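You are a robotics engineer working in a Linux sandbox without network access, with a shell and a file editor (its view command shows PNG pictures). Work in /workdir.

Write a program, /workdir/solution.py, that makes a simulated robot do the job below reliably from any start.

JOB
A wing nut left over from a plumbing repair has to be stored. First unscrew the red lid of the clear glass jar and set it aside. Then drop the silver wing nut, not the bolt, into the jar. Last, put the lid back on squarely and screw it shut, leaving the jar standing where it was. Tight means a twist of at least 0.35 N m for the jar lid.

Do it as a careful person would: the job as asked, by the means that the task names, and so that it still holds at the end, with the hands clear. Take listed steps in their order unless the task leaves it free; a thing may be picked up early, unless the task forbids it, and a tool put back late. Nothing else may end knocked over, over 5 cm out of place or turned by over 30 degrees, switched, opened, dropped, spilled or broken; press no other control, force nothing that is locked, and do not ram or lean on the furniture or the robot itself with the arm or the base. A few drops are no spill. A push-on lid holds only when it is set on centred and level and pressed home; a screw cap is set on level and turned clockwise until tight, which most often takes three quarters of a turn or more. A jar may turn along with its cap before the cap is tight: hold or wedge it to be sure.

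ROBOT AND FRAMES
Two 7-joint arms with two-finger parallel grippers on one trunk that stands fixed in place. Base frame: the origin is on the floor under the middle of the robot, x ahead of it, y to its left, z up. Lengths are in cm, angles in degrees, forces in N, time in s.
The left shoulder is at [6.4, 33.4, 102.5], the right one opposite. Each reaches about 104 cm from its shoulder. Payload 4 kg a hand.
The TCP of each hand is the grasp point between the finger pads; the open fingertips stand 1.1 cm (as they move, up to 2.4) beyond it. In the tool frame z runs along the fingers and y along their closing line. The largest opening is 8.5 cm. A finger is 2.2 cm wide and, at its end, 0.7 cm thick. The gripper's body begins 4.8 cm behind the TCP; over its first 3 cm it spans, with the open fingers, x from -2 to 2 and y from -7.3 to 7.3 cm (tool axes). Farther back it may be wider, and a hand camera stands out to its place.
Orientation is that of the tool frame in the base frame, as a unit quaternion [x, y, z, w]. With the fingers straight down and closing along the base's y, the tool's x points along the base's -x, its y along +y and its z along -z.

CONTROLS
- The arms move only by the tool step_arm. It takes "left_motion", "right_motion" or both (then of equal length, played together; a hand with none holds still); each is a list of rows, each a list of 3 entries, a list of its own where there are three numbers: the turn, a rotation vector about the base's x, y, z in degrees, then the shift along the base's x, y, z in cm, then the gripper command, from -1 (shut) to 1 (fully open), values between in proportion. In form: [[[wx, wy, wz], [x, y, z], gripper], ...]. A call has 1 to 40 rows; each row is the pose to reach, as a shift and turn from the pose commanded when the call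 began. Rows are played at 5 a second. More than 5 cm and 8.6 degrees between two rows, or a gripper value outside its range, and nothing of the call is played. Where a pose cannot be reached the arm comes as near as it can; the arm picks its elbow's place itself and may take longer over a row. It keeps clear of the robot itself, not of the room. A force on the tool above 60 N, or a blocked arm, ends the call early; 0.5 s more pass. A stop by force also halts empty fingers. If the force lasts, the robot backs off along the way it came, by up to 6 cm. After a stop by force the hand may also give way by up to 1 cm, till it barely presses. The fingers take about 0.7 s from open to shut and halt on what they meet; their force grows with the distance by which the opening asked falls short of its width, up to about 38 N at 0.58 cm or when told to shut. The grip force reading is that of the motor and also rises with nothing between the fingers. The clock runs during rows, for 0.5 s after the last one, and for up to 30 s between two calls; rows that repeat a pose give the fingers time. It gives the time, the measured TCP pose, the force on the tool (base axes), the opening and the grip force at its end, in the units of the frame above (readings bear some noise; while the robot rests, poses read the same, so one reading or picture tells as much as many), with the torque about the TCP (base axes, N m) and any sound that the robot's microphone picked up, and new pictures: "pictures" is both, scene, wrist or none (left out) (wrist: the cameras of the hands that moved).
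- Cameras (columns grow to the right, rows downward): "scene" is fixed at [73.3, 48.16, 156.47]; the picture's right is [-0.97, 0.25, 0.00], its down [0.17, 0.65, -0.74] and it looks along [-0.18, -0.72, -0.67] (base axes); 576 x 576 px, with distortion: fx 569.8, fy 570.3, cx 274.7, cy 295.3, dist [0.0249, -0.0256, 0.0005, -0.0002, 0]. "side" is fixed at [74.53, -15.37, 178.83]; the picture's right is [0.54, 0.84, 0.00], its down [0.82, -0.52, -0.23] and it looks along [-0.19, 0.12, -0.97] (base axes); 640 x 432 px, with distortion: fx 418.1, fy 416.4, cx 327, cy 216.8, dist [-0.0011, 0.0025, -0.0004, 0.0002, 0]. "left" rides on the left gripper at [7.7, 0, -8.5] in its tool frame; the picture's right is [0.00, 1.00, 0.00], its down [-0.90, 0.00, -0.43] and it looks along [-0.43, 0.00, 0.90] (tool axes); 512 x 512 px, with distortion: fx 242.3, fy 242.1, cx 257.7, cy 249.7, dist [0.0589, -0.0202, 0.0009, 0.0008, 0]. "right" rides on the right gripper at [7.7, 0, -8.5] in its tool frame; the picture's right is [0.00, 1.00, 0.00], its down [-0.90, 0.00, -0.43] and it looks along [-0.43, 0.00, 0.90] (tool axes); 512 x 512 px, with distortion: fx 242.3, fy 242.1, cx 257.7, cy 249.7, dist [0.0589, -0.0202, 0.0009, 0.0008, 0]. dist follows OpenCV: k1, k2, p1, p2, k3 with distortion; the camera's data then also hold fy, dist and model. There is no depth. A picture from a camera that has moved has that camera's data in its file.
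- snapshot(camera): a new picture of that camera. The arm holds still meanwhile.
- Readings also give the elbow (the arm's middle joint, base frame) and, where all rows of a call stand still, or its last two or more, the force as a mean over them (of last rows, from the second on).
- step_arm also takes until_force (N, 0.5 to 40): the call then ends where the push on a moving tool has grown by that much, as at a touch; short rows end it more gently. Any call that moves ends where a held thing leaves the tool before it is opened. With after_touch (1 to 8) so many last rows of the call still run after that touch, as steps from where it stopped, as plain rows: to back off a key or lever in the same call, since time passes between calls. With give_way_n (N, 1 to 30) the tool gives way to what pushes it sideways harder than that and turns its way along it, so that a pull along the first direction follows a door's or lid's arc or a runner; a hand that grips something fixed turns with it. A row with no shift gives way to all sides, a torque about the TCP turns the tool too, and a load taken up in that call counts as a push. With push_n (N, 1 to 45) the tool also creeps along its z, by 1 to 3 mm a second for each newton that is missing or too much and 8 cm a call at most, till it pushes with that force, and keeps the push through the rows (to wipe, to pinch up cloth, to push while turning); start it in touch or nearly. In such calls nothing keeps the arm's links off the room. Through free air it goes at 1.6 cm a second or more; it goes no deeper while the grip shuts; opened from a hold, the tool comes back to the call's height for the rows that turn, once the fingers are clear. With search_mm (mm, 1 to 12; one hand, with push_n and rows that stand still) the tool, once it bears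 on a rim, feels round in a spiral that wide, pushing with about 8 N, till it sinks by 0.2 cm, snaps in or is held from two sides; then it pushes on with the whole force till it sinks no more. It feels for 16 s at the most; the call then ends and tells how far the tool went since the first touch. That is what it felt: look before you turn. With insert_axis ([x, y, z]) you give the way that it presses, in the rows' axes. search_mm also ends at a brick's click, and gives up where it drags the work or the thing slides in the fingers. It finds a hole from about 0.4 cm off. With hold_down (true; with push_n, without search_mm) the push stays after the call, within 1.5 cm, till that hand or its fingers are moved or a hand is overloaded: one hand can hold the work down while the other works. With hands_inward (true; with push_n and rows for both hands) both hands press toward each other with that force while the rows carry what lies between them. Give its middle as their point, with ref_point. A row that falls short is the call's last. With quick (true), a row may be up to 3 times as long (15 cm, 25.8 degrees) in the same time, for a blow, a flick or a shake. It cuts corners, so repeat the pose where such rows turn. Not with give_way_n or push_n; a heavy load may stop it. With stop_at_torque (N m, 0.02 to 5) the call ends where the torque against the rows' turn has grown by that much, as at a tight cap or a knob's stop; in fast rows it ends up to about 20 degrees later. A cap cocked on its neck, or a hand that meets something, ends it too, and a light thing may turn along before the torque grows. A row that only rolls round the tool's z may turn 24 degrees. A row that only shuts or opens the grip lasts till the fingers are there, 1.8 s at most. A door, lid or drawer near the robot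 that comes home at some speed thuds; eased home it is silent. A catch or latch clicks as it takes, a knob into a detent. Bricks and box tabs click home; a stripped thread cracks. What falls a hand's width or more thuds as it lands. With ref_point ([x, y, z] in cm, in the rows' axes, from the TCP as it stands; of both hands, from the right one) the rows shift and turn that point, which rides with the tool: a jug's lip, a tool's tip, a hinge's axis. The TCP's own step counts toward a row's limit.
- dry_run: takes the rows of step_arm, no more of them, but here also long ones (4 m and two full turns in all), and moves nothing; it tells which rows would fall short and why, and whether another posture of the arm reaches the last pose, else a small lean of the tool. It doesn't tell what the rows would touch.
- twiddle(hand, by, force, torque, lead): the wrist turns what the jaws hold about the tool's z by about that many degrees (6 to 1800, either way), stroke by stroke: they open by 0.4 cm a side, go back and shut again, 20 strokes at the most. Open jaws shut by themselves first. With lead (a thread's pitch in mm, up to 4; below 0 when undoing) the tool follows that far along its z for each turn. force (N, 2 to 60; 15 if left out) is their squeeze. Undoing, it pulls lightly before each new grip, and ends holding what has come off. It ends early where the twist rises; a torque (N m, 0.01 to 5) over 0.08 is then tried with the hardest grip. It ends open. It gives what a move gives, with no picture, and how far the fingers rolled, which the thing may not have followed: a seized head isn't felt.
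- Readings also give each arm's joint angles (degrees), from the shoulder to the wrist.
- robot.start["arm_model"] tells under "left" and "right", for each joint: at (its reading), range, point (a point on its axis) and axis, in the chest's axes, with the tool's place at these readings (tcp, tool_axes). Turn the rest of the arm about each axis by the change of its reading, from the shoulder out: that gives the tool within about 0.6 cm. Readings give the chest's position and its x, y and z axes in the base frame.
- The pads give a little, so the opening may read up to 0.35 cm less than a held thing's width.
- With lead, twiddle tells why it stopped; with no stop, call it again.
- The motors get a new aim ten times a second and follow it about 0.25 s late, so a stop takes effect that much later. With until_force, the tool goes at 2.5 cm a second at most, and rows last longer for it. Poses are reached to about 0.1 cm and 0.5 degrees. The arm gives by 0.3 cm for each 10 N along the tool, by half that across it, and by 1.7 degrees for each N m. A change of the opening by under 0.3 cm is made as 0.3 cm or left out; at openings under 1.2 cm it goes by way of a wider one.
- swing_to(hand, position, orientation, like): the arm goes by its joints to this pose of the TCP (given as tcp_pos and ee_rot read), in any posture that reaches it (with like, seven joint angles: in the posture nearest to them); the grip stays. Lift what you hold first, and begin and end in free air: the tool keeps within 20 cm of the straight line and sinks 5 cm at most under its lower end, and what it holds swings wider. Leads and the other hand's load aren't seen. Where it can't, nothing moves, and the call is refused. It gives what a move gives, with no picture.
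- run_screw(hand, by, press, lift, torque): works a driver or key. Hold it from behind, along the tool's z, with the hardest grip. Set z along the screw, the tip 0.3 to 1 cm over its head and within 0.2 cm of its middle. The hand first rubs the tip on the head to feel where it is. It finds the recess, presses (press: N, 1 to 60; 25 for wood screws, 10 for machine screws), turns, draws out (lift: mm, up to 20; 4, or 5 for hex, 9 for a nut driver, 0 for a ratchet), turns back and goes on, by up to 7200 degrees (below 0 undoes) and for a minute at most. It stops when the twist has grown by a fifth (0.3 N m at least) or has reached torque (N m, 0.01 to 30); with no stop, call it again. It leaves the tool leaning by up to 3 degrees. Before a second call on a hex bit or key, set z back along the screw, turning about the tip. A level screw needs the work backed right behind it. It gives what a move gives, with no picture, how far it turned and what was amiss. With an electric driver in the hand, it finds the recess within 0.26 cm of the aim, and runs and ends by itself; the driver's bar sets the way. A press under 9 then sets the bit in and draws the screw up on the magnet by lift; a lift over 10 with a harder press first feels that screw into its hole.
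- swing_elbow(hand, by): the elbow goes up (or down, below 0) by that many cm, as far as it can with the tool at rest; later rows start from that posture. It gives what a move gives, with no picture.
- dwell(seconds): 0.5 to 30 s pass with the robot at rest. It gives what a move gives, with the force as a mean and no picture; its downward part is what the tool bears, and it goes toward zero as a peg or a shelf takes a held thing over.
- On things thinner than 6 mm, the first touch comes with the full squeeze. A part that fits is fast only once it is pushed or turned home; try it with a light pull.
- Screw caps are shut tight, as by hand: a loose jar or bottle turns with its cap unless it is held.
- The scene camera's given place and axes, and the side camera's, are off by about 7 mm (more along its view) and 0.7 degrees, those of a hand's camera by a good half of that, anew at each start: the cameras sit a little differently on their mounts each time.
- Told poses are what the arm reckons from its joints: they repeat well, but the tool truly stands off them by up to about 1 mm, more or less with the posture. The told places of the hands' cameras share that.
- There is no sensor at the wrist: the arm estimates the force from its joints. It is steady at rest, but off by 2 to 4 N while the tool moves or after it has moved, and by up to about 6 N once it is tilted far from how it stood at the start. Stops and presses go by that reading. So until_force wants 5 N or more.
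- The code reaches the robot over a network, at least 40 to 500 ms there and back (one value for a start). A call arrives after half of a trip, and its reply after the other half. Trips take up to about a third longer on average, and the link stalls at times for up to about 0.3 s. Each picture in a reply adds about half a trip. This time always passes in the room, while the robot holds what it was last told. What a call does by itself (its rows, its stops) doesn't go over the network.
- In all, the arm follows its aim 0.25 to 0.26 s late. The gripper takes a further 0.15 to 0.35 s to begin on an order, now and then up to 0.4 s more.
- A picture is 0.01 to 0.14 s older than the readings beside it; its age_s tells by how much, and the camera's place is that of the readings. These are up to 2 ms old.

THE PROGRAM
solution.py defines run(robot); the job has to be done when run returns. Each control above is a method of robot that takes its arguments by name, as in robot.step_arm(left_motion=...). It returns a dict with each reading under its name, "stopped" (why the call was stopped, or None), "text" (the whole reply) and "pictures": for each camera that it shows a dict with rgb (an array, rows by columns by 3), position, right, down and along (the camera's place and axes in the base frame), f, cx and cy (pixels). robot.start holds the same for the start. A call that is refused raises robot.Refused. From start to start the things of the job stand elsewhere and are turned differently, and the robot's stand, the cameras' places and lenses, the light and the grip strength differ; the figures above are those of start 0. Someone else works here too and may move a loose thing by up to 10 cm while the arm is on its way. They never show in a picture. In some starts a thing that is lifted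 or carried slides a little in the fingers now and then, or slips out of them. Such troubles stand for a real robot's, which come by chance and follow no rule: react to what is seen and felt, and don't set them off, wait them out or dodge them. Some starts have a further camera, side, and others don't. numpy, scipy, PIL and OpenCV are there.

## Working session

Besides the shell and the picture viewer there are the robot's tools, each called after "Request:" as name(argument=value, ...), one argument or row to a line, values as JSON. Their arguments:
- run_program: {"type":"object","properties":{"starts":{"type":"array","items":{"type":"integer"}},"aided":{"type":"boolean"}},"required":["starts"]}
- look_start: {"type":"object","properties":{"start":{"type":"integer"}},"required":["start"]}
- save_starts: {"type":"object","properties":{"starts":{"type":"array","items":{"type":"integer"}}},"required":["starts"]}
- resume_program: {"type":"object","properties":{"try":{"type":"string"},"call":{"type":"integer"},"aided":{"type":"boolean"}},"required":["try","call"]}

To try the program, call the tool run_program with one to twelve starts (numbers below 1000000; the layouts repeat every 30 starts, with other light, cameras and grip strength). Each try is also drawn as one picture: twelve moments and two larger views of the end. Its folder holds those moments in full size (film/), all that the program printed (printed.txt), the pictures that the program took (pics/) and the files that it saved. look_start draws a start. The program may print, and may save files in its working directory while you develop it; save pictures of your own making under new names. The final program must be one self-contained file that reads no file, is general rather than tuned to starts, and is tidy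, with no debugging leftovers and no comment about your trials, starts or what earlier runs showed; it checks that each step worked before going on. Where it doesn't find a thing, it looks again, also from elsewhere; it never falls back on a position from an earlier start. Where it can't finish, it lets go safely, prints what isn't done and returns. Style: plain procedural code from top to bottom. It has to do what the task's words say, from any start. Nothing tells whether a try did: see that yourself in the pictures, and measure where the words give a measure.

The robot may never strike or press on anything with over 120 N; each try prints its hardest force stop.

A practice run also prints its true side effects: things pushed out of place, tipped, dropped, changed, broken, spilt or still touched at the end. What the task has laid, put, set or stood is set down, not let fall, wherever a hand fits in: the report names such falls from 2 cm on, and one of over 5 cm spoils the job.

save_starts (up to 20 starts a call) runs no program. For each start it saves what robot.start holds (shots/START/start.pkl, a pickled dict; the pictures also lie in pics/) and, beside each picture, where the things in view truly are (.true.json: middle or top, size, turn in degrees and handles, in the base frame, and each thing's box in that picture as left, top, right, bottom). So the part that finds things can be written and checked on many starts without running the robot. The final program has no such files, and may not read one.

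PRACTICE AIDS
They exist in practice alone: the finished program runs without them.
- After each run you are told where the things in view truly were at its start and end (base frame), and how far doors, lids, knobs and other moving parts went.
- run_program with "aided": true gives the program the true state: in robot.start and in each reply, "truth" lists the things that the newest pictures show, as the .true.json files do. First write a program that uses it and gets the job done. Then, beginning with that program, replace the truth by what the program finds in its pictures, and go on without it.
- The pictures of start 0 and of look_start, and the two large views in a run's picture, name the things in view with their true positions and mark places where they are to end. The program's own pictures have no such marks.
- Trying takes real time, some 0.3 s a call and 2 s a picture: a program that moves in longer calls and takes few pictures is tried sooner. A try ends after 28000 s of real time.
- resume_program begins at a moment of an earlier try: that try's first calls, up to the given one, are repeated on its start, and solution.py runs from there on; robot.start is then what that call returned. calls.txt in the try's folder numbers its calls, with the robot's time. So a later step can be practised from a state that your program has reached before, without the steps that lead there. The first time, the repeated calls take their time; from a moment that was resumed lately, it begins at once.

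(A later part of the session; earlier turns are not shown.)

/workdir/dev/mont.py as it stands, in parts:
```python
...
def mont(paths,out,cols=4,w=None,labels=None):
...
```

View /workdir/dev/m3.png

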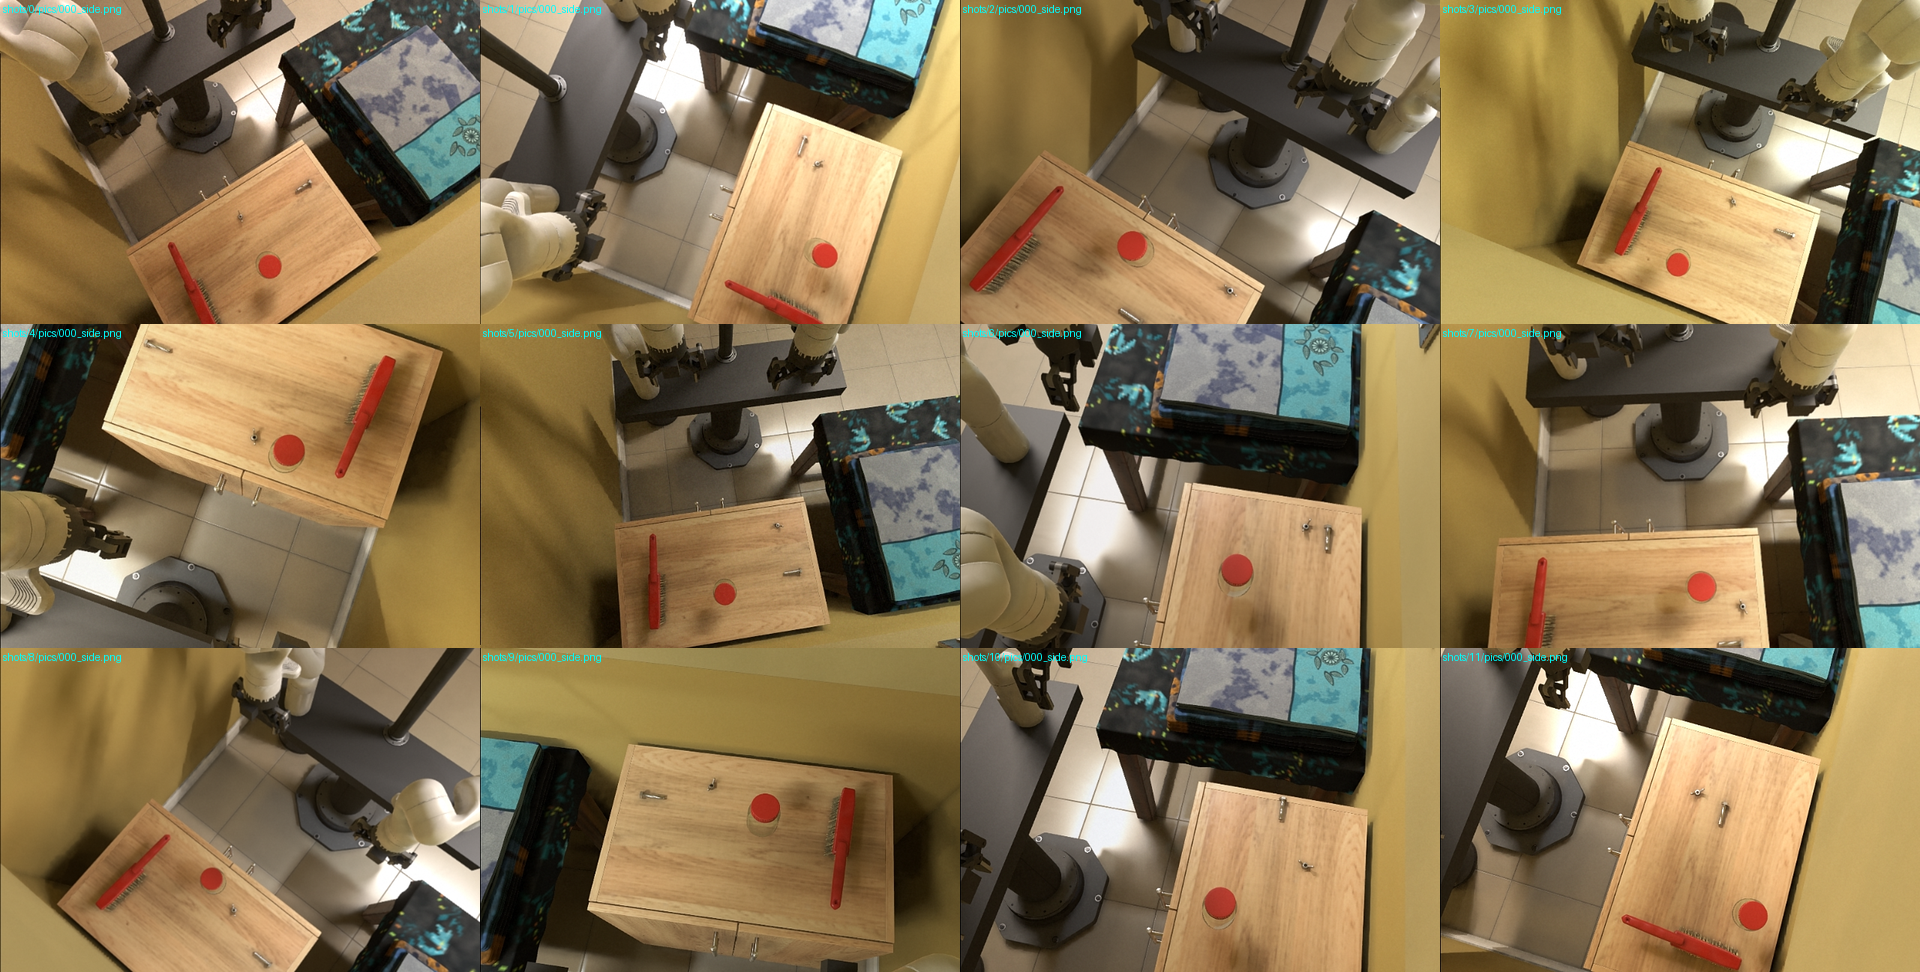

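View /workdir/dev/m4.png

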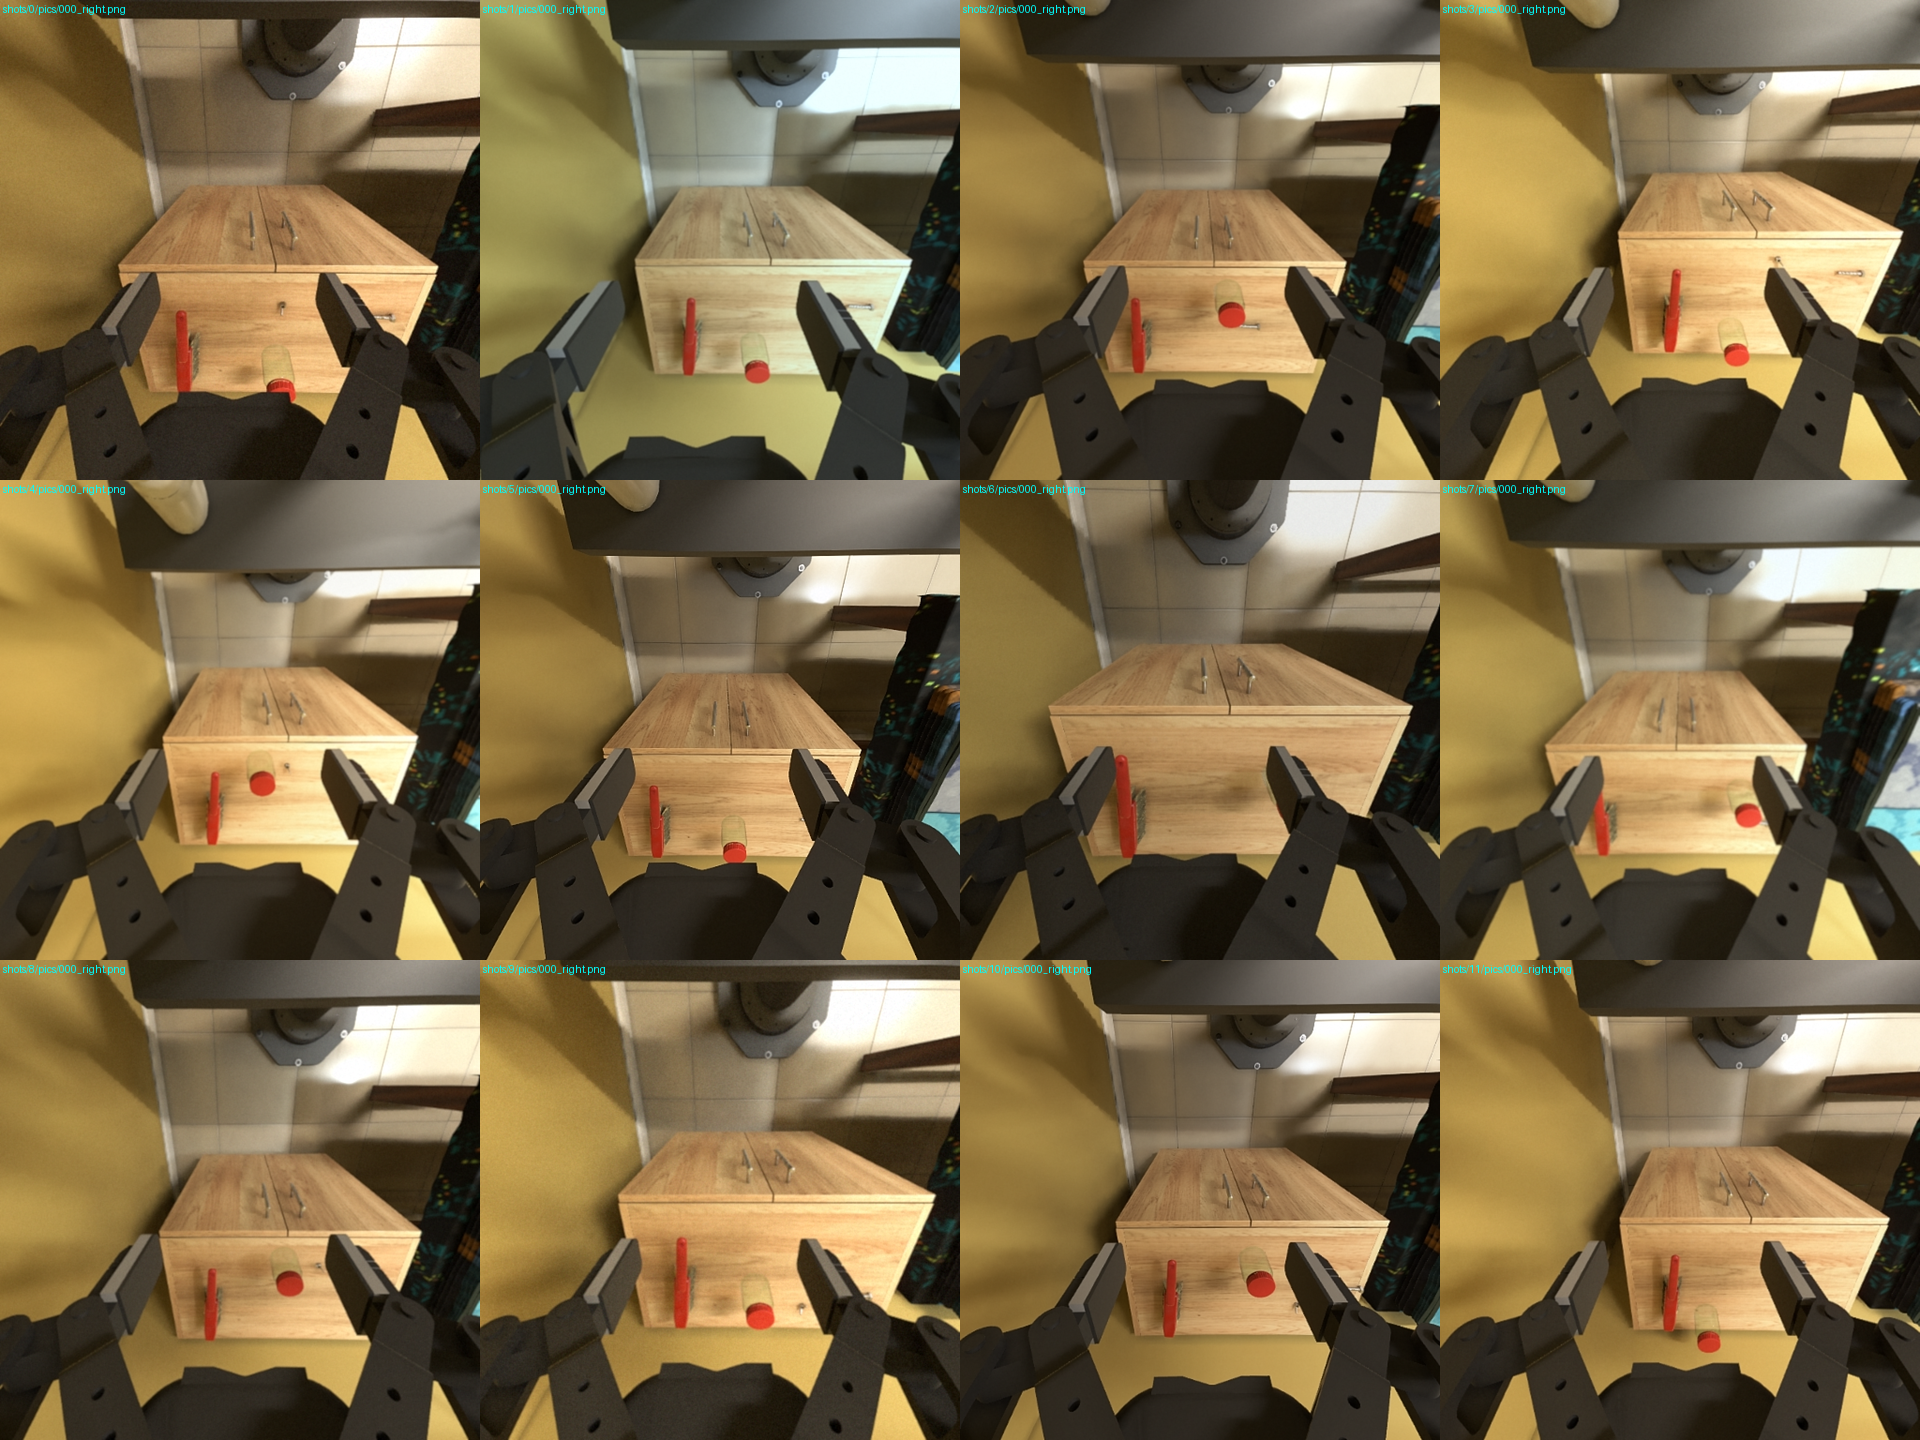

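```bash
cd /workdir; cat > dev/lib.py <<'E'
import numpy as np, cv2
from scipy.spatial.transform import Rotation as Rot
def unit(v):
    v=np.asarray(v,float); return v/np.linalg.norm(v)
S={}
def upd(r):
    S['r']=r; return r
def pose(h):
    r=S['r']; return np.array(r[h+'_tcp_pos'],float), Rot.from_quat(r[h+'_ee_rot'])
def frame(az,tilt,roll=0):
    """tilt from vertical toward azimuth az; roll 0: camera on the far/top side"""
    a,t=np.radians([az,tilt])
    h=np.array([np.cos(a),np.sin(a),0]); up=np.array([0,0,1.])
    z=h*np.sin(t)-up*np.cos(t); x=h*np.cos(t)+up*np.sin(t)
    return Rot.from_matrix(np.column_stack([x,np.cross(z,x),z]))*Rot.from_euler('z',roll,degrees=True)
G={'left':1.,'right':1.}
def rows(h,p,R,g,step=3.,turn=8.):
    p0,R0=pose(h)
    d=np.asarray(p,float)-p0; w=(R*R0.inv()).as_rotvec(degrees=True)
    n=int(max(1,np.ceil(np.linalg.norm(d)/step),np.ceil(np.linalg.norm(w)/turn)))
    return [[list(map(float,w*k/n)),list(map(float,d*k/n)),g] for k in range(1,n+1)]
def move(robot,h,p=None,R=None,g=None,step=3.,turn=8.,**kw):
    p0,R0=pose(h)
    if g is not None: G[h]=g
    r=upd(robot.step_arm(**{h+'_motion':rows(h,p0 if p is None else p,R0 if R is None else R,G[h],step,turn)},**kw))
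    brief(h)
    return r
def brief(h,tag=''):
    r=S['r']
    print(tag,h,'t',r['time_s'],r[h+'_tcp_pos'],np.round(pose(h)[1].as_matrix()[:,2],3),'F',r[h+'_ft_force'],'T',r[h+'_torque'],'op',r[h+'_opening'],r[h+'_gripper_force'],'J',r[h+'_joint angles'],'stop',r['stopped'])
E
cat dev/lib.py > solution.py; cat >> solution.py <<'E'
def run(robot):
    upd(robot.start)
    print(robot.start.get('truth'))
    print([a for a in dir(robot) if not a.startswith('_')])
    r=move(robot,'right',[55,0,115],frame(0,0,180))
    print(r['text']); print(r.keys())
    for roll in (180,135,90,45,0):
        move(robot,'right',[55,0,115],frame(0,0,roll) )
        r=robot.snapshot(camera='scene')
    print(r['text']); print(r.keys())
    d=robot.dry_run(right_motion=rows('right',[95,0,90],frame(0,0,0),1.))
    print(d)
    r=move(robot,'right',[60,-15,105],frame(20,75,0),pictures='both')
    for g in (1,0.7,0.44,-0.7,-1):
        r=move(robot,'right',g=g,pictures='wrist')
E
```

```text
(no output)
```

Request:
run_program(
  starts=[0],
  aided=true,
)

```text
start 0: the program ran to its end; ended at 23 s after 18 calls; force stops 0; side effects: none; picture: runs/002_start0/film.png
truly, at the start (base frame, cm): glass jar middle [85.2, -13.6, 84.9], turned 163.0 degrees; wing nut middle [69.1, -12.9, 81.0], turned 167.0 degrees; parts jar top [85.2, -13.6, 80.4], turned 163.0 degrees
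truly, at the end (base frame, cm): glass jar middle [85.2, -13.6, 84.9], turned 163.0 degrees; wing nut middle [69.1, -12.9, 81.0], turned 167.0 degrees; parts jar top [85.2, -13.6, 80.4], turned 163.0 degrees; bolt middle [71.8, 9.0, 80.9], turned -90.0 degrees; jar lid middle [85.2, -13.6, 89.4], turned 162.0 degrees
0.1, -0.5] T [-0.15, 0.02, -0.06] op 8.52 0.1 J [24.8, 50.0, -62.5, 20.4, 50.7, 117.5, 175.4] stop None
 right t 13.7 [54.44, -0.28, 114.41] [ 0.023  0.011 -1.   ] F [-0.1, 1.3, 0.1] T [-0.31, -0.03, -0.03] op 8.52 0.1 J [23.4, 50.3, -68.9, 22.9, 55.6, 117.4, 175.3] stop None
taken
dict_keys(['stopped', 'text', 'taken', 'truth', 'pictures'])
{'stopped': None, 'text': 'right hand would fall short: row 1, 2, 3, 4, 5, 6, 7, 8, 9, 10, 11, 12, 13, 14, 15, 16, 17, 18 (row 1: joint 6, 7 at its end (1 is at the shoulder); short by 2.3 cm and 7.0 degrees; no clear posture reaches the last pose from here)', 'right hand would fall short': 'row 1, 2, 3, 4, 5, 6, 7, 8, 9, 10, 11, 12, 13, 14, 15, 16, 17, 18 (row 1: joint 6, 7 at its end (1 is at the shoulder); short by 2.3 cm and 7.0 degrees; no clear posture reaches the last pose from here)', 'truth': [{'name': 'glass jar', 'centre': [85.2, -13.6, 84.9], 'size': [7.2, 7.2, 9.8], 'yaw': 163.0, 'tilt': 0, 'foot_top_z': [80.0, 89.8]}, {'name': 'wing nut', 'centre': [69.1, -12.9, 81.0], 'size': [3.8, 1.2, 1.9], 'yaw': 167.0, 'tilt': 0, 'foot_top_z': [80.0, 81.9]}, {'name': 'parts jar', 'top': [85.2, -13.6, 80.4], 'size': [4.9, 4.9], 'yaw': 163.0}, {'name': 'bolt', 'centre': [71.8, 9.0, 80.9], 'size': [5.8, 2.0, 1.7], 'yaw': -90.0, 'tilt': 0, 'foot_top_z': [80.0, 81.7]}, {'name': 'jar lid', 'centre': [85.2, -13.6, 89.4], 'size': [6.1, 6.1, 1.5], 'yaw': 162.0, 'tilt': 0, 'foot_top_z': [88.6, 90.1]}], 'pictures': {}}
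 right t 15.3 [54.51, -0.73, 114.1] [ 0.047 -0.015 -0.999] F [0.0, -0.5, 1.7] T [-0.03, -0.11, -0.04] op 8.52 0.0 J [21.8, 50.9, -75.8, 26.7, 61.8, 117.4, 175.6] stop None
 right t 16.5 [54.49, -0.7, 114.09] [ 0.047 -0.015 -0.999] F [0.0, -0.4, 1.7] T [-0.02, -0.1, -0.05] op 8.52 0.1 J [21.8, 50.9, -75.7, 26.7, 61.8, 117.4, 175.6] stop None
 right t 17.9 [54.49, -0.7, 114.09] [ 0.047 -0.015 -0.999] F [-0.1, -0.6, 1.9] T [0.0, -0.11, -0.05] op 7.24 0.2 J [21.8, 50.9, -75.7, 26.7, 61.8, 117.5, 175.6] stop None
 right t 19.4 [54.49, -0.7, 114.09] [ 0.047 -0.015 -0.999] F [0.0, -0.5, 1.8] T [-0.02, -0.1, -0.04] op 6.12 0.1 J [21.8, 50.9, -75.7, 26.7, 61.8, 117.5, 175.6] stop None
 right t 21.2 [54.49, -0.7, 114.09] [ 0.047 -0.015 -0.999] F [0.0, -0.5, 1.8] T [-0.02, -0.1, -0.04] op 1.28 0.1 J [21.8, 50.9, -75.7, 26.7, 61.8, 117.5, 175.6] stop None
 right t 22.6 [54.49, -0.7, 114.09] [ 0.047 -0.015 -0.999] F [0.0, -0.4, 1.8] T [-0.03, -0.09, -0.04] op 0.0 30.6 J [21.8, 50.9, -75.7, 26.7, 61.8, 117.5, 175.6] stop None
```

```bash
cd /workdir; cut -c1-330 runs/002_start0/printed.txt | head -50; ls runs/002_start0 runs/002_start0/*/; cat runs/002_start0/calls.txt | cut -c1-200
```

```text
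[{'name': 'glass jar', 'centre': [85.2, -13.6, 84.9], 'size': [7.2, 7.2, 9.8], 'yaw': 163.0, 'tilt': 0, 'foot_top_z': [80.0, 89.8]}, {'name': 'wing nut', 'centre': [69.1, -12.9, 81.0], 'size': [3.8, 1.2, 1.9], 'yaw': 167.0, 'tilt': 0, 'foot_top_z': [80.0, 81.9]}, {'name': 'parts jar', 'top': [85.2, -13.6, 80.4], 'size': [4.9, 4.
['Refused', 'start']
 right t 5.6 [54.87, -0.02, 114.83] [ 0.006  0.006 -1.   ] F [3.5, 1.2, -1.2] T [-0.52, 0.43, -0.05] op 8.52 0.1 J [33.3, 47.4, -4.3, 14.8, 3.6, 117.4, 145.4] stop None
time_s: 5.6
left_tcp_pos: [36.74, 8.19, 117.03]
left_ee_rot: [0.0, 1.0, 0.0, 0.001]
left_ft_force: [1.1, -0.9, 0.7]
left_torque: [0.16, 0.28, 0.01]
left_opening: 8.52
left_gripper_force: 0.0
left_joint angles: [44.3, 11.3, 7.4, 71.0, -1.4, 97.7, 142.7]
left_elbow: [12.31, 27.61, 143.7]
right_tcp_pos: [54.87, -0.02, 114.83]
right_ee_rot: [0.001, 1.0, 0.003, 0.003]
right_ft_force: [3.5, 1.2, -1.2]
right_torque: [-0.52, 0.43, -0.05]
right_opening: 8.52
right_gripper_force: 0.1
right_joint angles: [33.3, 47.4, -4.3, 14.8, 3.6, 117.4, 145.4]
right_elbow: [32.1, -16.5, 130.99]
right joints allow a turn about the tool's z of: [0.0, 0.0]
chest position: [0.01, -0.0, 102.46]
chest axes: [[1.0, 0.0, 0.0], [0.0, 1.0, 0.0], [0.0, 0.0, 1.0]]
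dict_keys(['stopped', 'text', 'time_s', 'left_tcp_pos', 'left_ee_rot', 'left_ft_force', 'left_torque', 'left_opening', 'left_gripper_force', 'left_joint angles', 'left_elbow', 'right_tcp_pos', 'right_ee_rot', 'right_ft_force', 'right_torque', 'right_opening', 'right_gripper_force', 'right_joint angles', 'right_elbow', "right joi
 right t 6.6 [54.88, -0.04, 114.83] [ 0.006  0.006 -1.   ] F [3.4, 1.1, -1.1] T [-0.49, 0.42, -0.05] op 8.52 0.0 J [33.2, 47.3, -4.4, 14.9, 3.6, 117.3, 145.4] stop None
 right t 9.2 [54.79, -0.11, 114.76] [ 0.012  0.002 -1.   ] F [-2.0, -1.2, -0.5] T [-0.03, -0.27, 0.0] op 8.52 0.0 J [30.0, 48.2, -30.3, 15.7, 25.6, 117.3, 174.9] stop None
 right t 10.8 [54.68, -0.17, 114.7] [ 0.012  0.002 -1.   ] F [1.2, -1.5, -1.0] T [0.06, 0.05, 0.02] op 8.52 0.0 J [27.7, 49.1, -47.1, 17.0, 39.4, 117.8, 175.6] stop None
 right t 12.4 [54.6, -0.23, 114.54] [ 0.015  0.012 -1.   ] F [0.4, -0.1, -0.5] T [-0.15, 0.02, -0.06] op 8.52 0.1 J [24.8, 50.0, -62.5, 20.4, 50.7, 117.5, 175.4] stop None
 right t 13.7 [54.44, -0.28, 114.41] [ 0.023  0.011 -1.   ] F [-0.1, 1.3, 0.1] T [-0.31, -0.03, -0.03] op 8.52 0.1 J [23.4, 50.3, -68.9, 22.9, 55.6, 117.4, 175.3] stop None
taken
dict_keys(['stopped', 'text', 'taken', 'truth', 'pictures'])
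{'stopped': None, 'text': 'right hand would fall short: row 1, 2, 3, 4, 5, 6, 7, 8, 9, 10, 11, 12, 13, 14, 15, 16, 17, 18 (row 1: joint 6, 7 at its end (1 is at the shoulder); short by 2.3 cm and 7.0 degrees; no clear posture reaches the last pose from here)', 'right hand would fall short': 'row 1, 2, 3, 4, 5, 6, 7, 8, 9, 10, 11
 right t 15.3 [54.51, -0.73, 114.1] [ 0.047 -0.015 -0.999] F [0.0, -0.5, 1.7] T [-0.03, -0.11, -0.04] op 8.52 0.0 J [21.8, 50.9, -75.8, 26.7, 61.8, 117.4, 175.6] stop None
 right t 16.5 [54.49, -0.7, 114.09] [ 0.047 -0.015 -0.999] F [0.0, -0.4, 1.7] T [-0.02, -0.1, -0.05] op 8.52 0.1 J [21.8, 50.9, -75.7, 26.7, 61.8, 117.4, 175.6] stop None
 right t 17.9 [54.49, -0.7, 114.09] [ 0.047 -0.015 -0.999] F [-0.1, -0.6, 1.9] T [0.0, -0.11, -0.05] op 7.24 0.2 J [21.8, 50.9, -75.7, 26.7, 61.8, 117.5, 175.6] stop None
 right t 19.4 [54.49, -0.7, 114.09] [ 0.047 -0.015 -0.999] F [0.0, -0.5, 1.8] T [-0.02, -0.1, -0.04] op 6.12 0.1 J [21.8, 50.9, -75.7, 26.7, 61.8, 117.5, 175.6] stop None
 right t 21.2 [54.49, -0.7, 114.09] [ 0.047 -0.015 -0.999] F [0.0, -0.5, 1.8] T [-0.02, -0.1, -0.04] op 1.28 0.1 J [21.8, 50.9, -75.7, 26.7, 61.8, 117.5, 175.6] stop None
 right t 22.6 [54.49, -0.7, 114.09] [ 0.047 -0.015 -0.999] F [0.0, -0.4, 1.8] T [-0.03, -0.09, -0.04] op 0.0 30.6 J [21.8, 50.9, -75.7, 26.7, 61.8, 117.5, 175.6] stop None
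runs/002_start0:
calls.txt
film
film.png
pics
printed.txt
solution.py

runs/002_start0/film/:
00_0s.png
01_6s.png
02_7s.png
03_7s.png
04_9s.png
05_11s.png
06_13s.png
07_14s.png
08_15s.png
09_15s.png
10_21s.png
11_23s.png

runs/002_start0/pics/:
000_left.json
000_left.png
000_right.json
000_right.png
000_scene.json
000_scene.png
000_side.json
000_side.png
004_scene.json
004_scene.png
006_scene.json
006_scene.png
008_scene.json
008_scene.png
010_scene.json
010_scene.png
012_scene.json
012_scene.png
014_right.json
014_right.png
014_scene.json
014_scene.png
015_right.json
015_right.png
016_right.json
016_right.png
017_right.json
017_right.png
018_right.json
018_right.png
020_right.json
020_right.png
1 5.6 s step_arm
2 6.6 s step_arm
3 6.8 s snapshot
4 9.2 s step_arm
5 9.4 s snapshot
6 10.8 s step_arm
7 11.1 s snapshot
8 12.4 s step_arm
9 12.7 s snapshot
10 13.7 s step_arm
11 13.9 s snapshot
12 14.3 s dry_run
13 15.3 s step_arm
14 16.5 s step_arm
15 17.9 s step_arm
16 19.4 s step_arm
17 21.2 s step_arm
18 22.6 s step_arm
```

View /workdir/runs/002_start0/film.png

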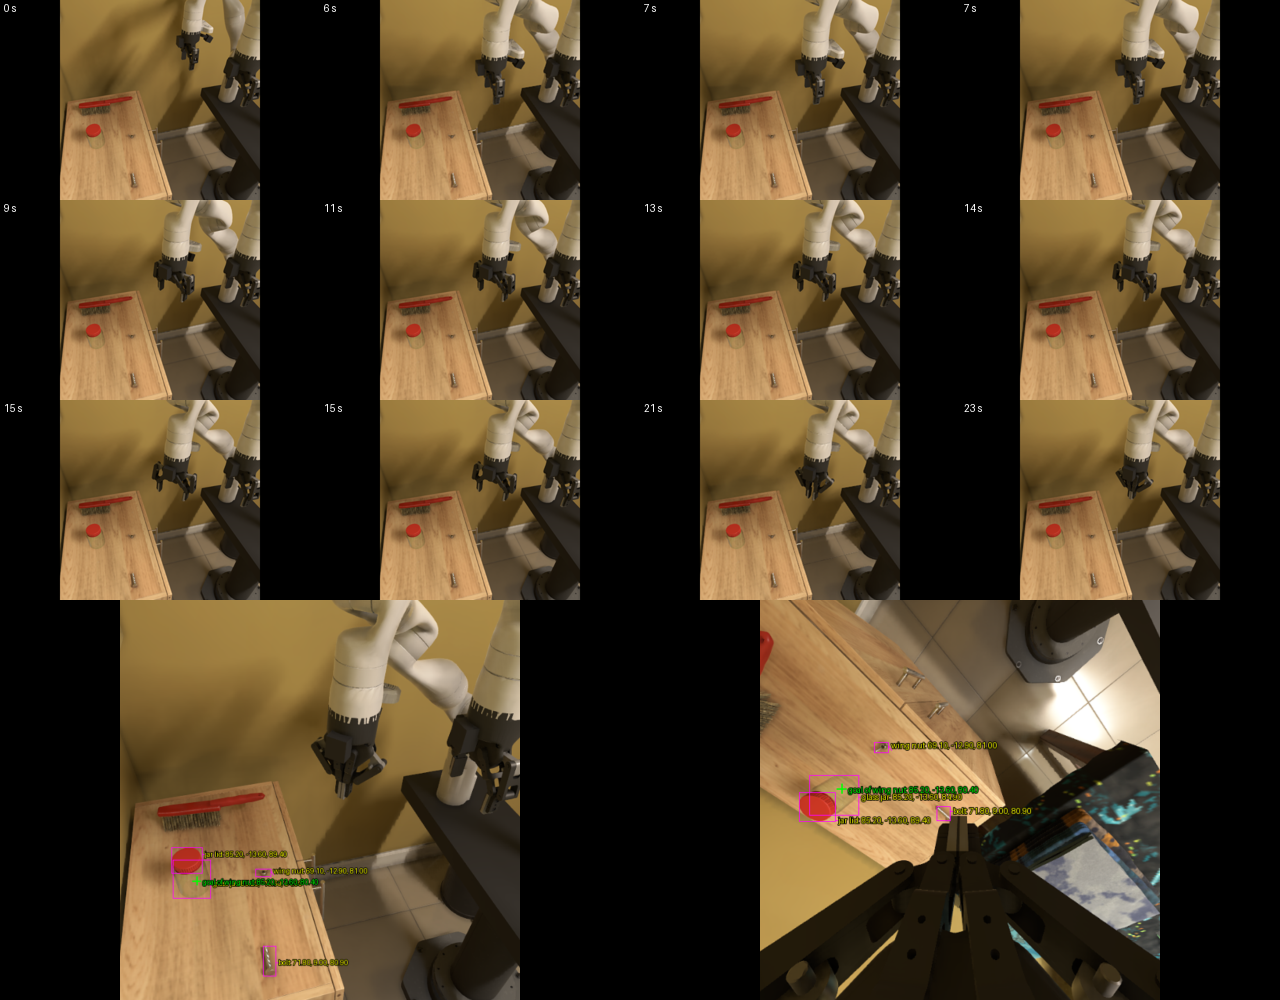

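```bash
cd /workdir; cat > dev/cam.py <<'E'
import numpy as np, cv2, json, pickle, glob
from PIL import Image
def loadpic(path):
    p=json.load(open(path[:-4]+'.json'))
    for k in ('position','right','down','along','dist'): p[k]=np.array(p[k],float)
    p['rgb']=np.array(Image.open(path).convert('RGB')); return p
def project(p,P):
    d=np.asarray(P,float)-p['position']
    z=d@p['along']; zz=np.maximum(z,1e-3); x=(d@p['right'])/zz; y=(d@p['down'])/zz
    k1,k2,p1,p2,k3=p['dist']; r2=np.minimum(x*x+y*y,3)
    g=1+k1*r2+k2*r2**2+k3*r2**3
    u=x*g+2*p1*x*y+p2*(r2+2*x*x); v=y*g+p1*(r2+2*y*y)+2*p2*x*y
    return np.stack([p['cx']+p['f']*u,p['cy']+p['fy']*v],-1)
def ortho(p,z,x0,x1,y0,y1,res):
    X,Y=np.meshgrid(np.arange(x1,x0,-res),np.arange(y1,y0,-res),indexing='ij')
    uv=project(p,np.stack([X,Y,np.full_like(X,z)],-1)).astype(np.float32)
    return cv2.remap(p['rgb'],uv[...,0],uv[...,1],cv2.INTER_LINEAR)
def truth(i):
    T={}
    for f in glob.glob(f'shots/{i}/pics/*.true.json'):
        for t in json.load(open(f))['things']: T[t['name']]=t
    return T
E
python3 - <<'E'
import sys; sys.path.insert(0,'dev')
from cam import *; from mont import mont
ims=[]
for i in range(20):
    s=pickle.load(open(f'shots/{i}/start.pkl','rb'))
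    a=ortho(s['pictures']['side'],80,40,110,-60,40,0.25); b=ortho(s['pictures']['scene'],80,40,110,-60,40,0.25)
    a=np.where(a.sum(-1,keepdims=True)>0,a,b).copy()
    for x in range(40,111,10): cv2.line(a,(0,int((110-x)*4)),(400,int((110-x)*4)),(0,0,255),1)
    for y in range(-60,41,10): cv2.line(a,(int((40-y)*4),0),(int((40-y)*4),280),(0,255,0) if y==0 else (0,0,255),1)
    ims.append(a)
mont(ims,'dev/m5.png',4)
E
```

```text
(no output)
```

View /workdir/dev/m5.png

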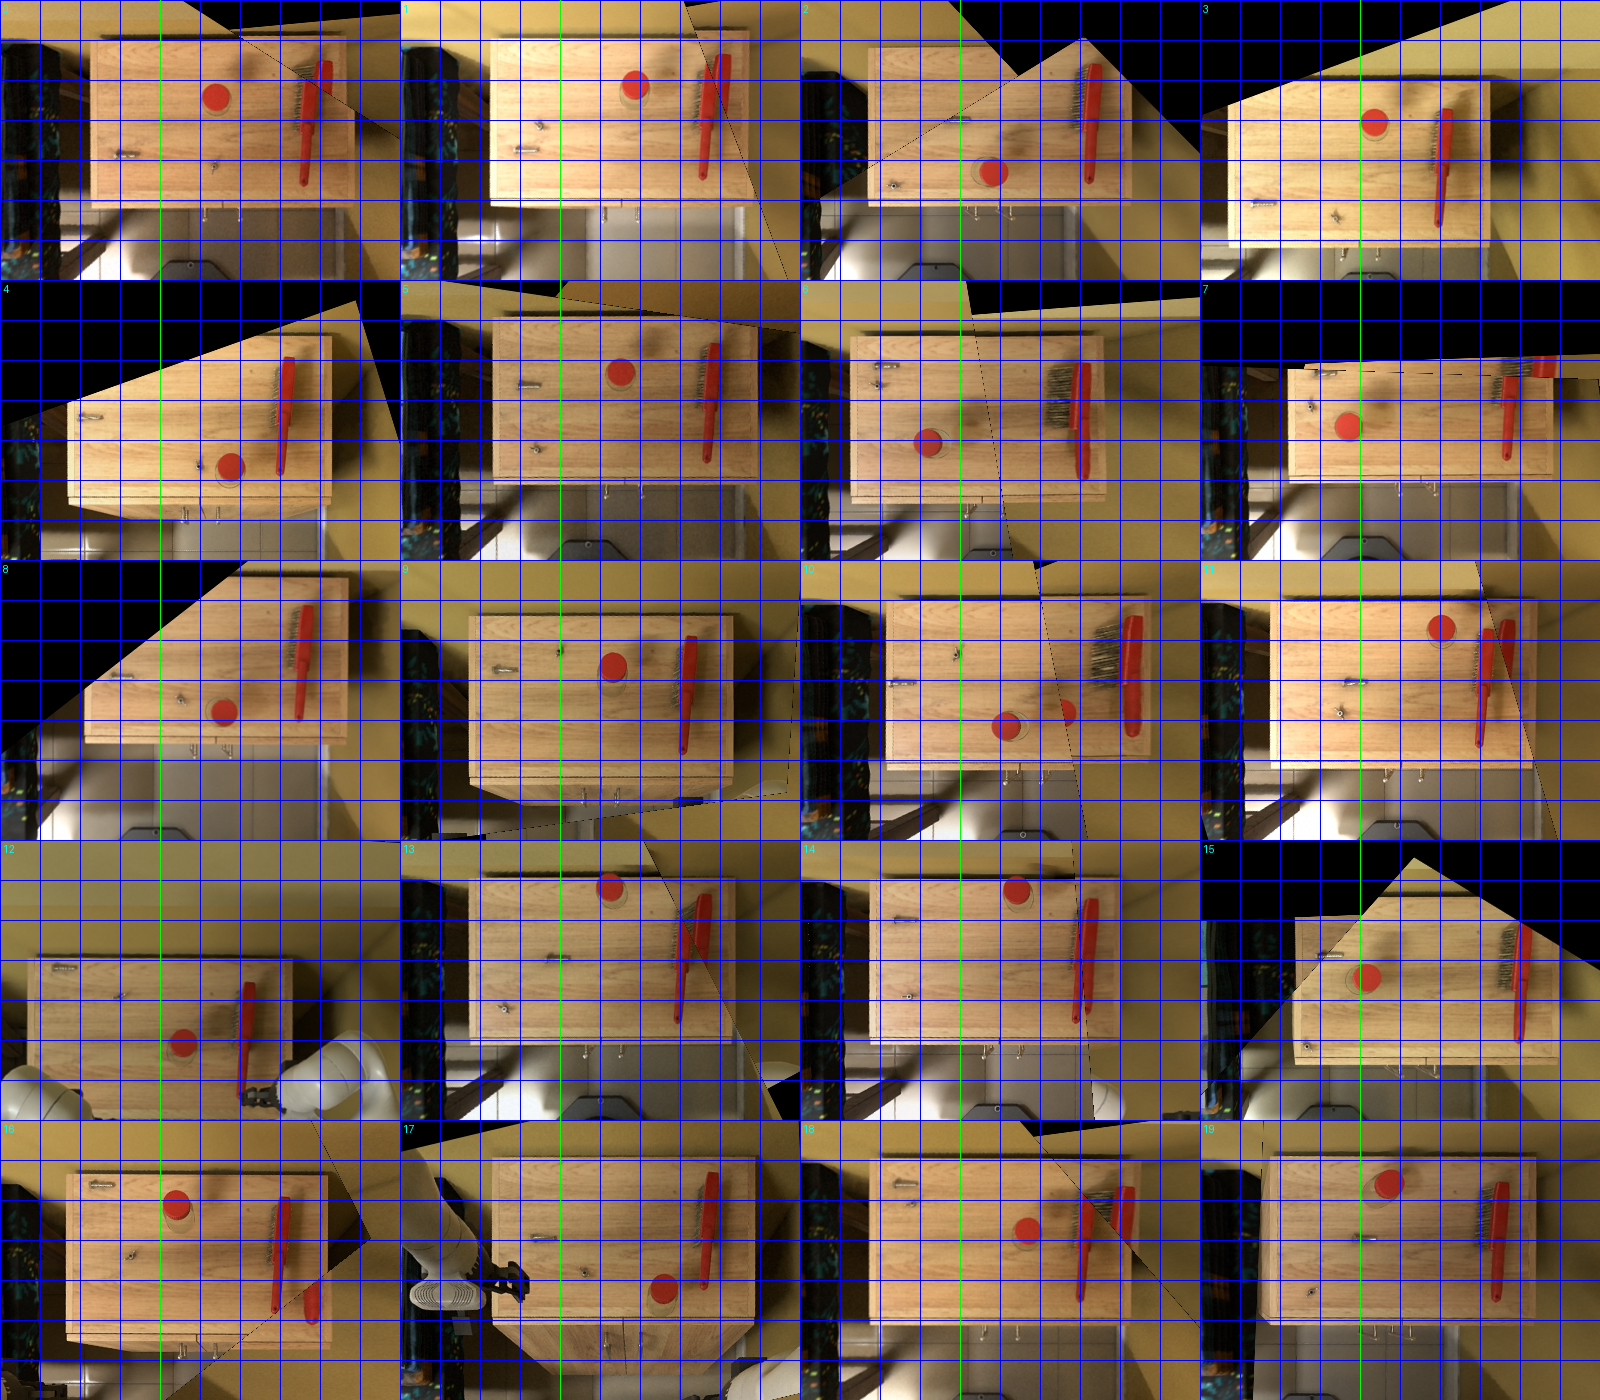

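```bash
cd /workdir; cat dev/lib.py > solution.py; cat >> solution.py <<'E'
import json
def run(robot):
    upd(robot.start)
    move(robot,'left',[30,30,117],frame(0,0,180))
    p=np.array([42,-20,110.])
    move(robot,'right',p,frame(0,0,270))
    move(robot,'right',p,frame(0,0,359))
    move(robot,'right',[68,-15,108],frame(0,70,0))
    cam=robot.start['pictures']['scene']['position']
    p=np.array([70,-12,108.])
    los=unit(p-[10,-2,0]-cam)
    z=unit(np.cross(los,[0,0,1.])); z=z*np.sign(z[0])
    out=[]
    for y in (los,np.cross(z,los)*np.sign(np.cross(z,los)[1])*-1):
        R=Rot.from_matrix(np.column_stack([np.cross(y,z),y,z]))
        for g in (1,0.44,-0.72):
            r=move(robot,'right',p,R,g=g,pictures='scene')
            out.append([r['right_tcp_pos'],r['right_ee_rot']])
    json.dump(out,open('poses.json','w'))
    print(r['text'])
E
```

```text
(no output)
```

Request:
run_program(
  starts=[0],
  aided=true,
)

```text
start 0: the program ran to its end; ended at 24 s after 10 calls; force stops 0; side effects: none; picture: runs/003_start0/film.png
truly, at the start (base frame, cm): glass jar middle [85.2, -13.6, 84.9], turned 163.0 degrees; wing nut middle [69.1, -12.9, 81.0], turned 167.0 degrees; parts jar top [85.2, -13.6, 80.4], turned 163.0 degrees
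truly, at the end (base frame, cm): glass jar middle [85.2, -13.6, 84.9], turned 163.0 degrees; wing nut middle [69.1, -12.9, 81.0], turned 167.0 degrees; parts jar top [85.2, -13.6, 80.4], turned 163.0 degrees; jar lid middle [85.2, -13.6, 89.4], turned 162.0 degrees; hand brush middle [78.7, -35.0, 83.9], turned -5.0 degrees; bolt middle [71.8, 9.0, 80.9], turned -90.0 degrees
 left t 2.4 [29.96, 30.02, 116.94] [ 0.002 -0.002 -1.   ] F [0.9, -1.4, 0.6] T [0.25, 0.12, 0.09] op 8.52 0.1 J [30.7, -10.9, 18.1, 93.0, 3.3, 97.2, 167.5] stop None
 right t 5.5 [42.04, -19.98, 109.98] [-0.004 -0.004 -1.   ] F [2.8, 0.1, -0.9] T [-0.34, 0.29, -0.12] op 8.52 0.0 J [-18.4, 15.4, -50.6, 84.5, 11.9, 85.9, 57.7] stop None
 right t 8.7 [41.99, -20.01, 110.01] [ 0.004  0.    -1.   ] F [-2.1, -1.6, 0.0] T [0.08, -0.24, 0.08] op 8.52 0.0 J [-6.7, 11.8, -33.2, 85.3, 6.5, 84.7, -25.3] stop None
 right t 12.2 [68.0, -15.03, 108.01] [ 0.939 -0.005 -0.344] F [-0.3, -0.4, -1.2] T [-0.4, 0.01, 0.23] op 8.52 0.1 J [12.3, 24.1, -21.7, 113.5, 125.1, 42.4, -136.4] stop None
 right t 14.1 [69.97, -11.97, 108.02] [ 0.974 -0.225  0.002] F [-2.1, -1.8, -1.1] T [-0.66, 0.1, 0.59] op 8.52 0.0 J [12.2, 49.3, -42.7, 106.6, 134.6, 93.3, -175.4] stop None
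 right t 15.7 [69.96, -11.98, 107.99] [ 0.975 -0.222  0.005] F [-2.3, -1.6, -1.2] T [-0.62, 0.01, 0.56] op 6.12 0.0 J [12.3, 49.3, -42.5, 106.7, 134.7, 93.4, -175.5] stop None
 right t 17.2 [70.08, -12.0, 108.01] [ 0.975 -0.223 -0.004] F [-1.2, 0.0, -1.3] T [-0.64, 0.01, 0.46] op 1.2 0.0 J [12.1, 49.0, -42.7, 106.5, 134.3, 92.7, -174.7] stop None
 right t 20.5 [69.95, -12.1, 108.03] [ 0.974 -0.225 -0.003] F [-1.4, -3.4, -2.3] T [-0.64, -0.12, 0.84] op 8.52 0.0 J [24.5, 42.6, -22.2, 107.2, 127.6, 81.9, -94.8] stop None
 right t 22.0 [69.97, -11.88, 107.92] [ 0.975 -0.224 -0.003] F [-1.7, -3.7, -1.8] T [-0.65, -0.02, 0.85] op 6.12 0.1 J [24.7, 42.9, -22.2, 106.9, 127.5, 82.0, -94.7] stop None
 right t 23.7 [70.07, -12.06, 108.0] [ 0.976 -0.218  0.004] F [-1.9, -1.6, -0.6] T [-0.56, 0.14, 0.74] op 1.16 0.0 J [24.5, 42.8, -21.9, 107.4, 128.4, 82.0, -94.8] stop None
time_s: 23.7
left_tcp_pos: [29.98, 29.98, 116.94]
left_ee_rot: [0.0, 1.0, 0.0, 0.0]
left_ft_force: [0.6, 0.7, -0.7]
left_torque: [-0.08, 0.18, 0.03]
left_opening: 8.52
left_gripper_force: 0.1
left_joint angles: [30.7, -10.8, 18.0, 93.0, 3.4, 97.3, 167.4]
left_elbow: [-0.31, 37.4, 143.8]
right_tcp_pos: [70.07, -12.06, 108.0]
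right_ee_rot: [0.666, 0.234, 0.601, 0.375]
right_ft_force: [-1.9, -1.6, -0.6]
right_torque: [-0.56, 0.14, 0.74]
right_opening: 1.16
right_gripper_force: 0.0
right_joint angles: [24.5, 42.8, -21.9, 107.4, 128.4, 82.0, -94.8]
right_elbow: [32.1, -21.81, 133.51]
right joints allow a turn about the tool's z of: [130.0, -360.0]
chest position: [0.01, -0.0, 102.46]
chest axes: [[1.0, 0.0, 0.0], [0.0, 1.0, 0.0], [0.0, 0.0, 1.0]]
```

```bash
cd /workdir; ls runs/003_start0 runs/003_start0/pics; python3 - <<'E'
import sys; sys.path.insert(0,'dev')
from cam import *; from mont import mont
from scipy.spatial.transform import Rotation as Rot
P=json.load(open('runs/003_start0/poses.json'))
fs=sorted(glob.glob('runs/003_start0/pics/*_scene.png'))[1:]
ims=[]
for k,(f,(p,q)) in enumerate(zip(fs,P)):
    pic=loadpic(f); R=Rot.from_quat(q); s=20
    A,Z=np.meshgrid(np.arange(13,-12,-1/s),np.arange(-26,5,1/s),indexing='ij')
    L=np.stack([A,0*A,Z],-1) if k<3 else np.stack([0*A,A,Z],-1)
    uv=project(pic,L@R.as_matrix().T+p).astype(np.float32)
    a=cv2.remap(pic['rgb'],uv[...,0],uv[...,1],cv2.INTER_CUBIC)
    a=(255*(a/255.)**0.6).astype(np.uint8)
    for x in range(-12,13,2): cv2.line(a,(0,(13-x)*s),(620,(13-x)*s),(255,0,0) if x%10==0 else (0,120,255),1)
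    for z in range(-26,5,2): cv2.line(a,((z+26)*s,0),((z+26)*s,500),(255,0,0) if z%10==0 else (0,120,255),1)
    ims.append(a)
mont(ims,'dev/m6.png',3)
E
```

```text
runs/003_start0:
calls.txt
film
film.png
pics
poses.json
printed.txt
solution.py

runs/003_start0/pics:
000_left.json
000_left.png
000_right.json
000_right.png
000_scene.json
000_scene.png
000_side.json
000_side.png
007_scene.json
007_scene.png
008_scene.json
008_scene.png
009_scene.json
009_scene.png
010_scene.json
010_scene.png
011_scene.json
011_scene.png
012_scene.json
012_scene.png
```

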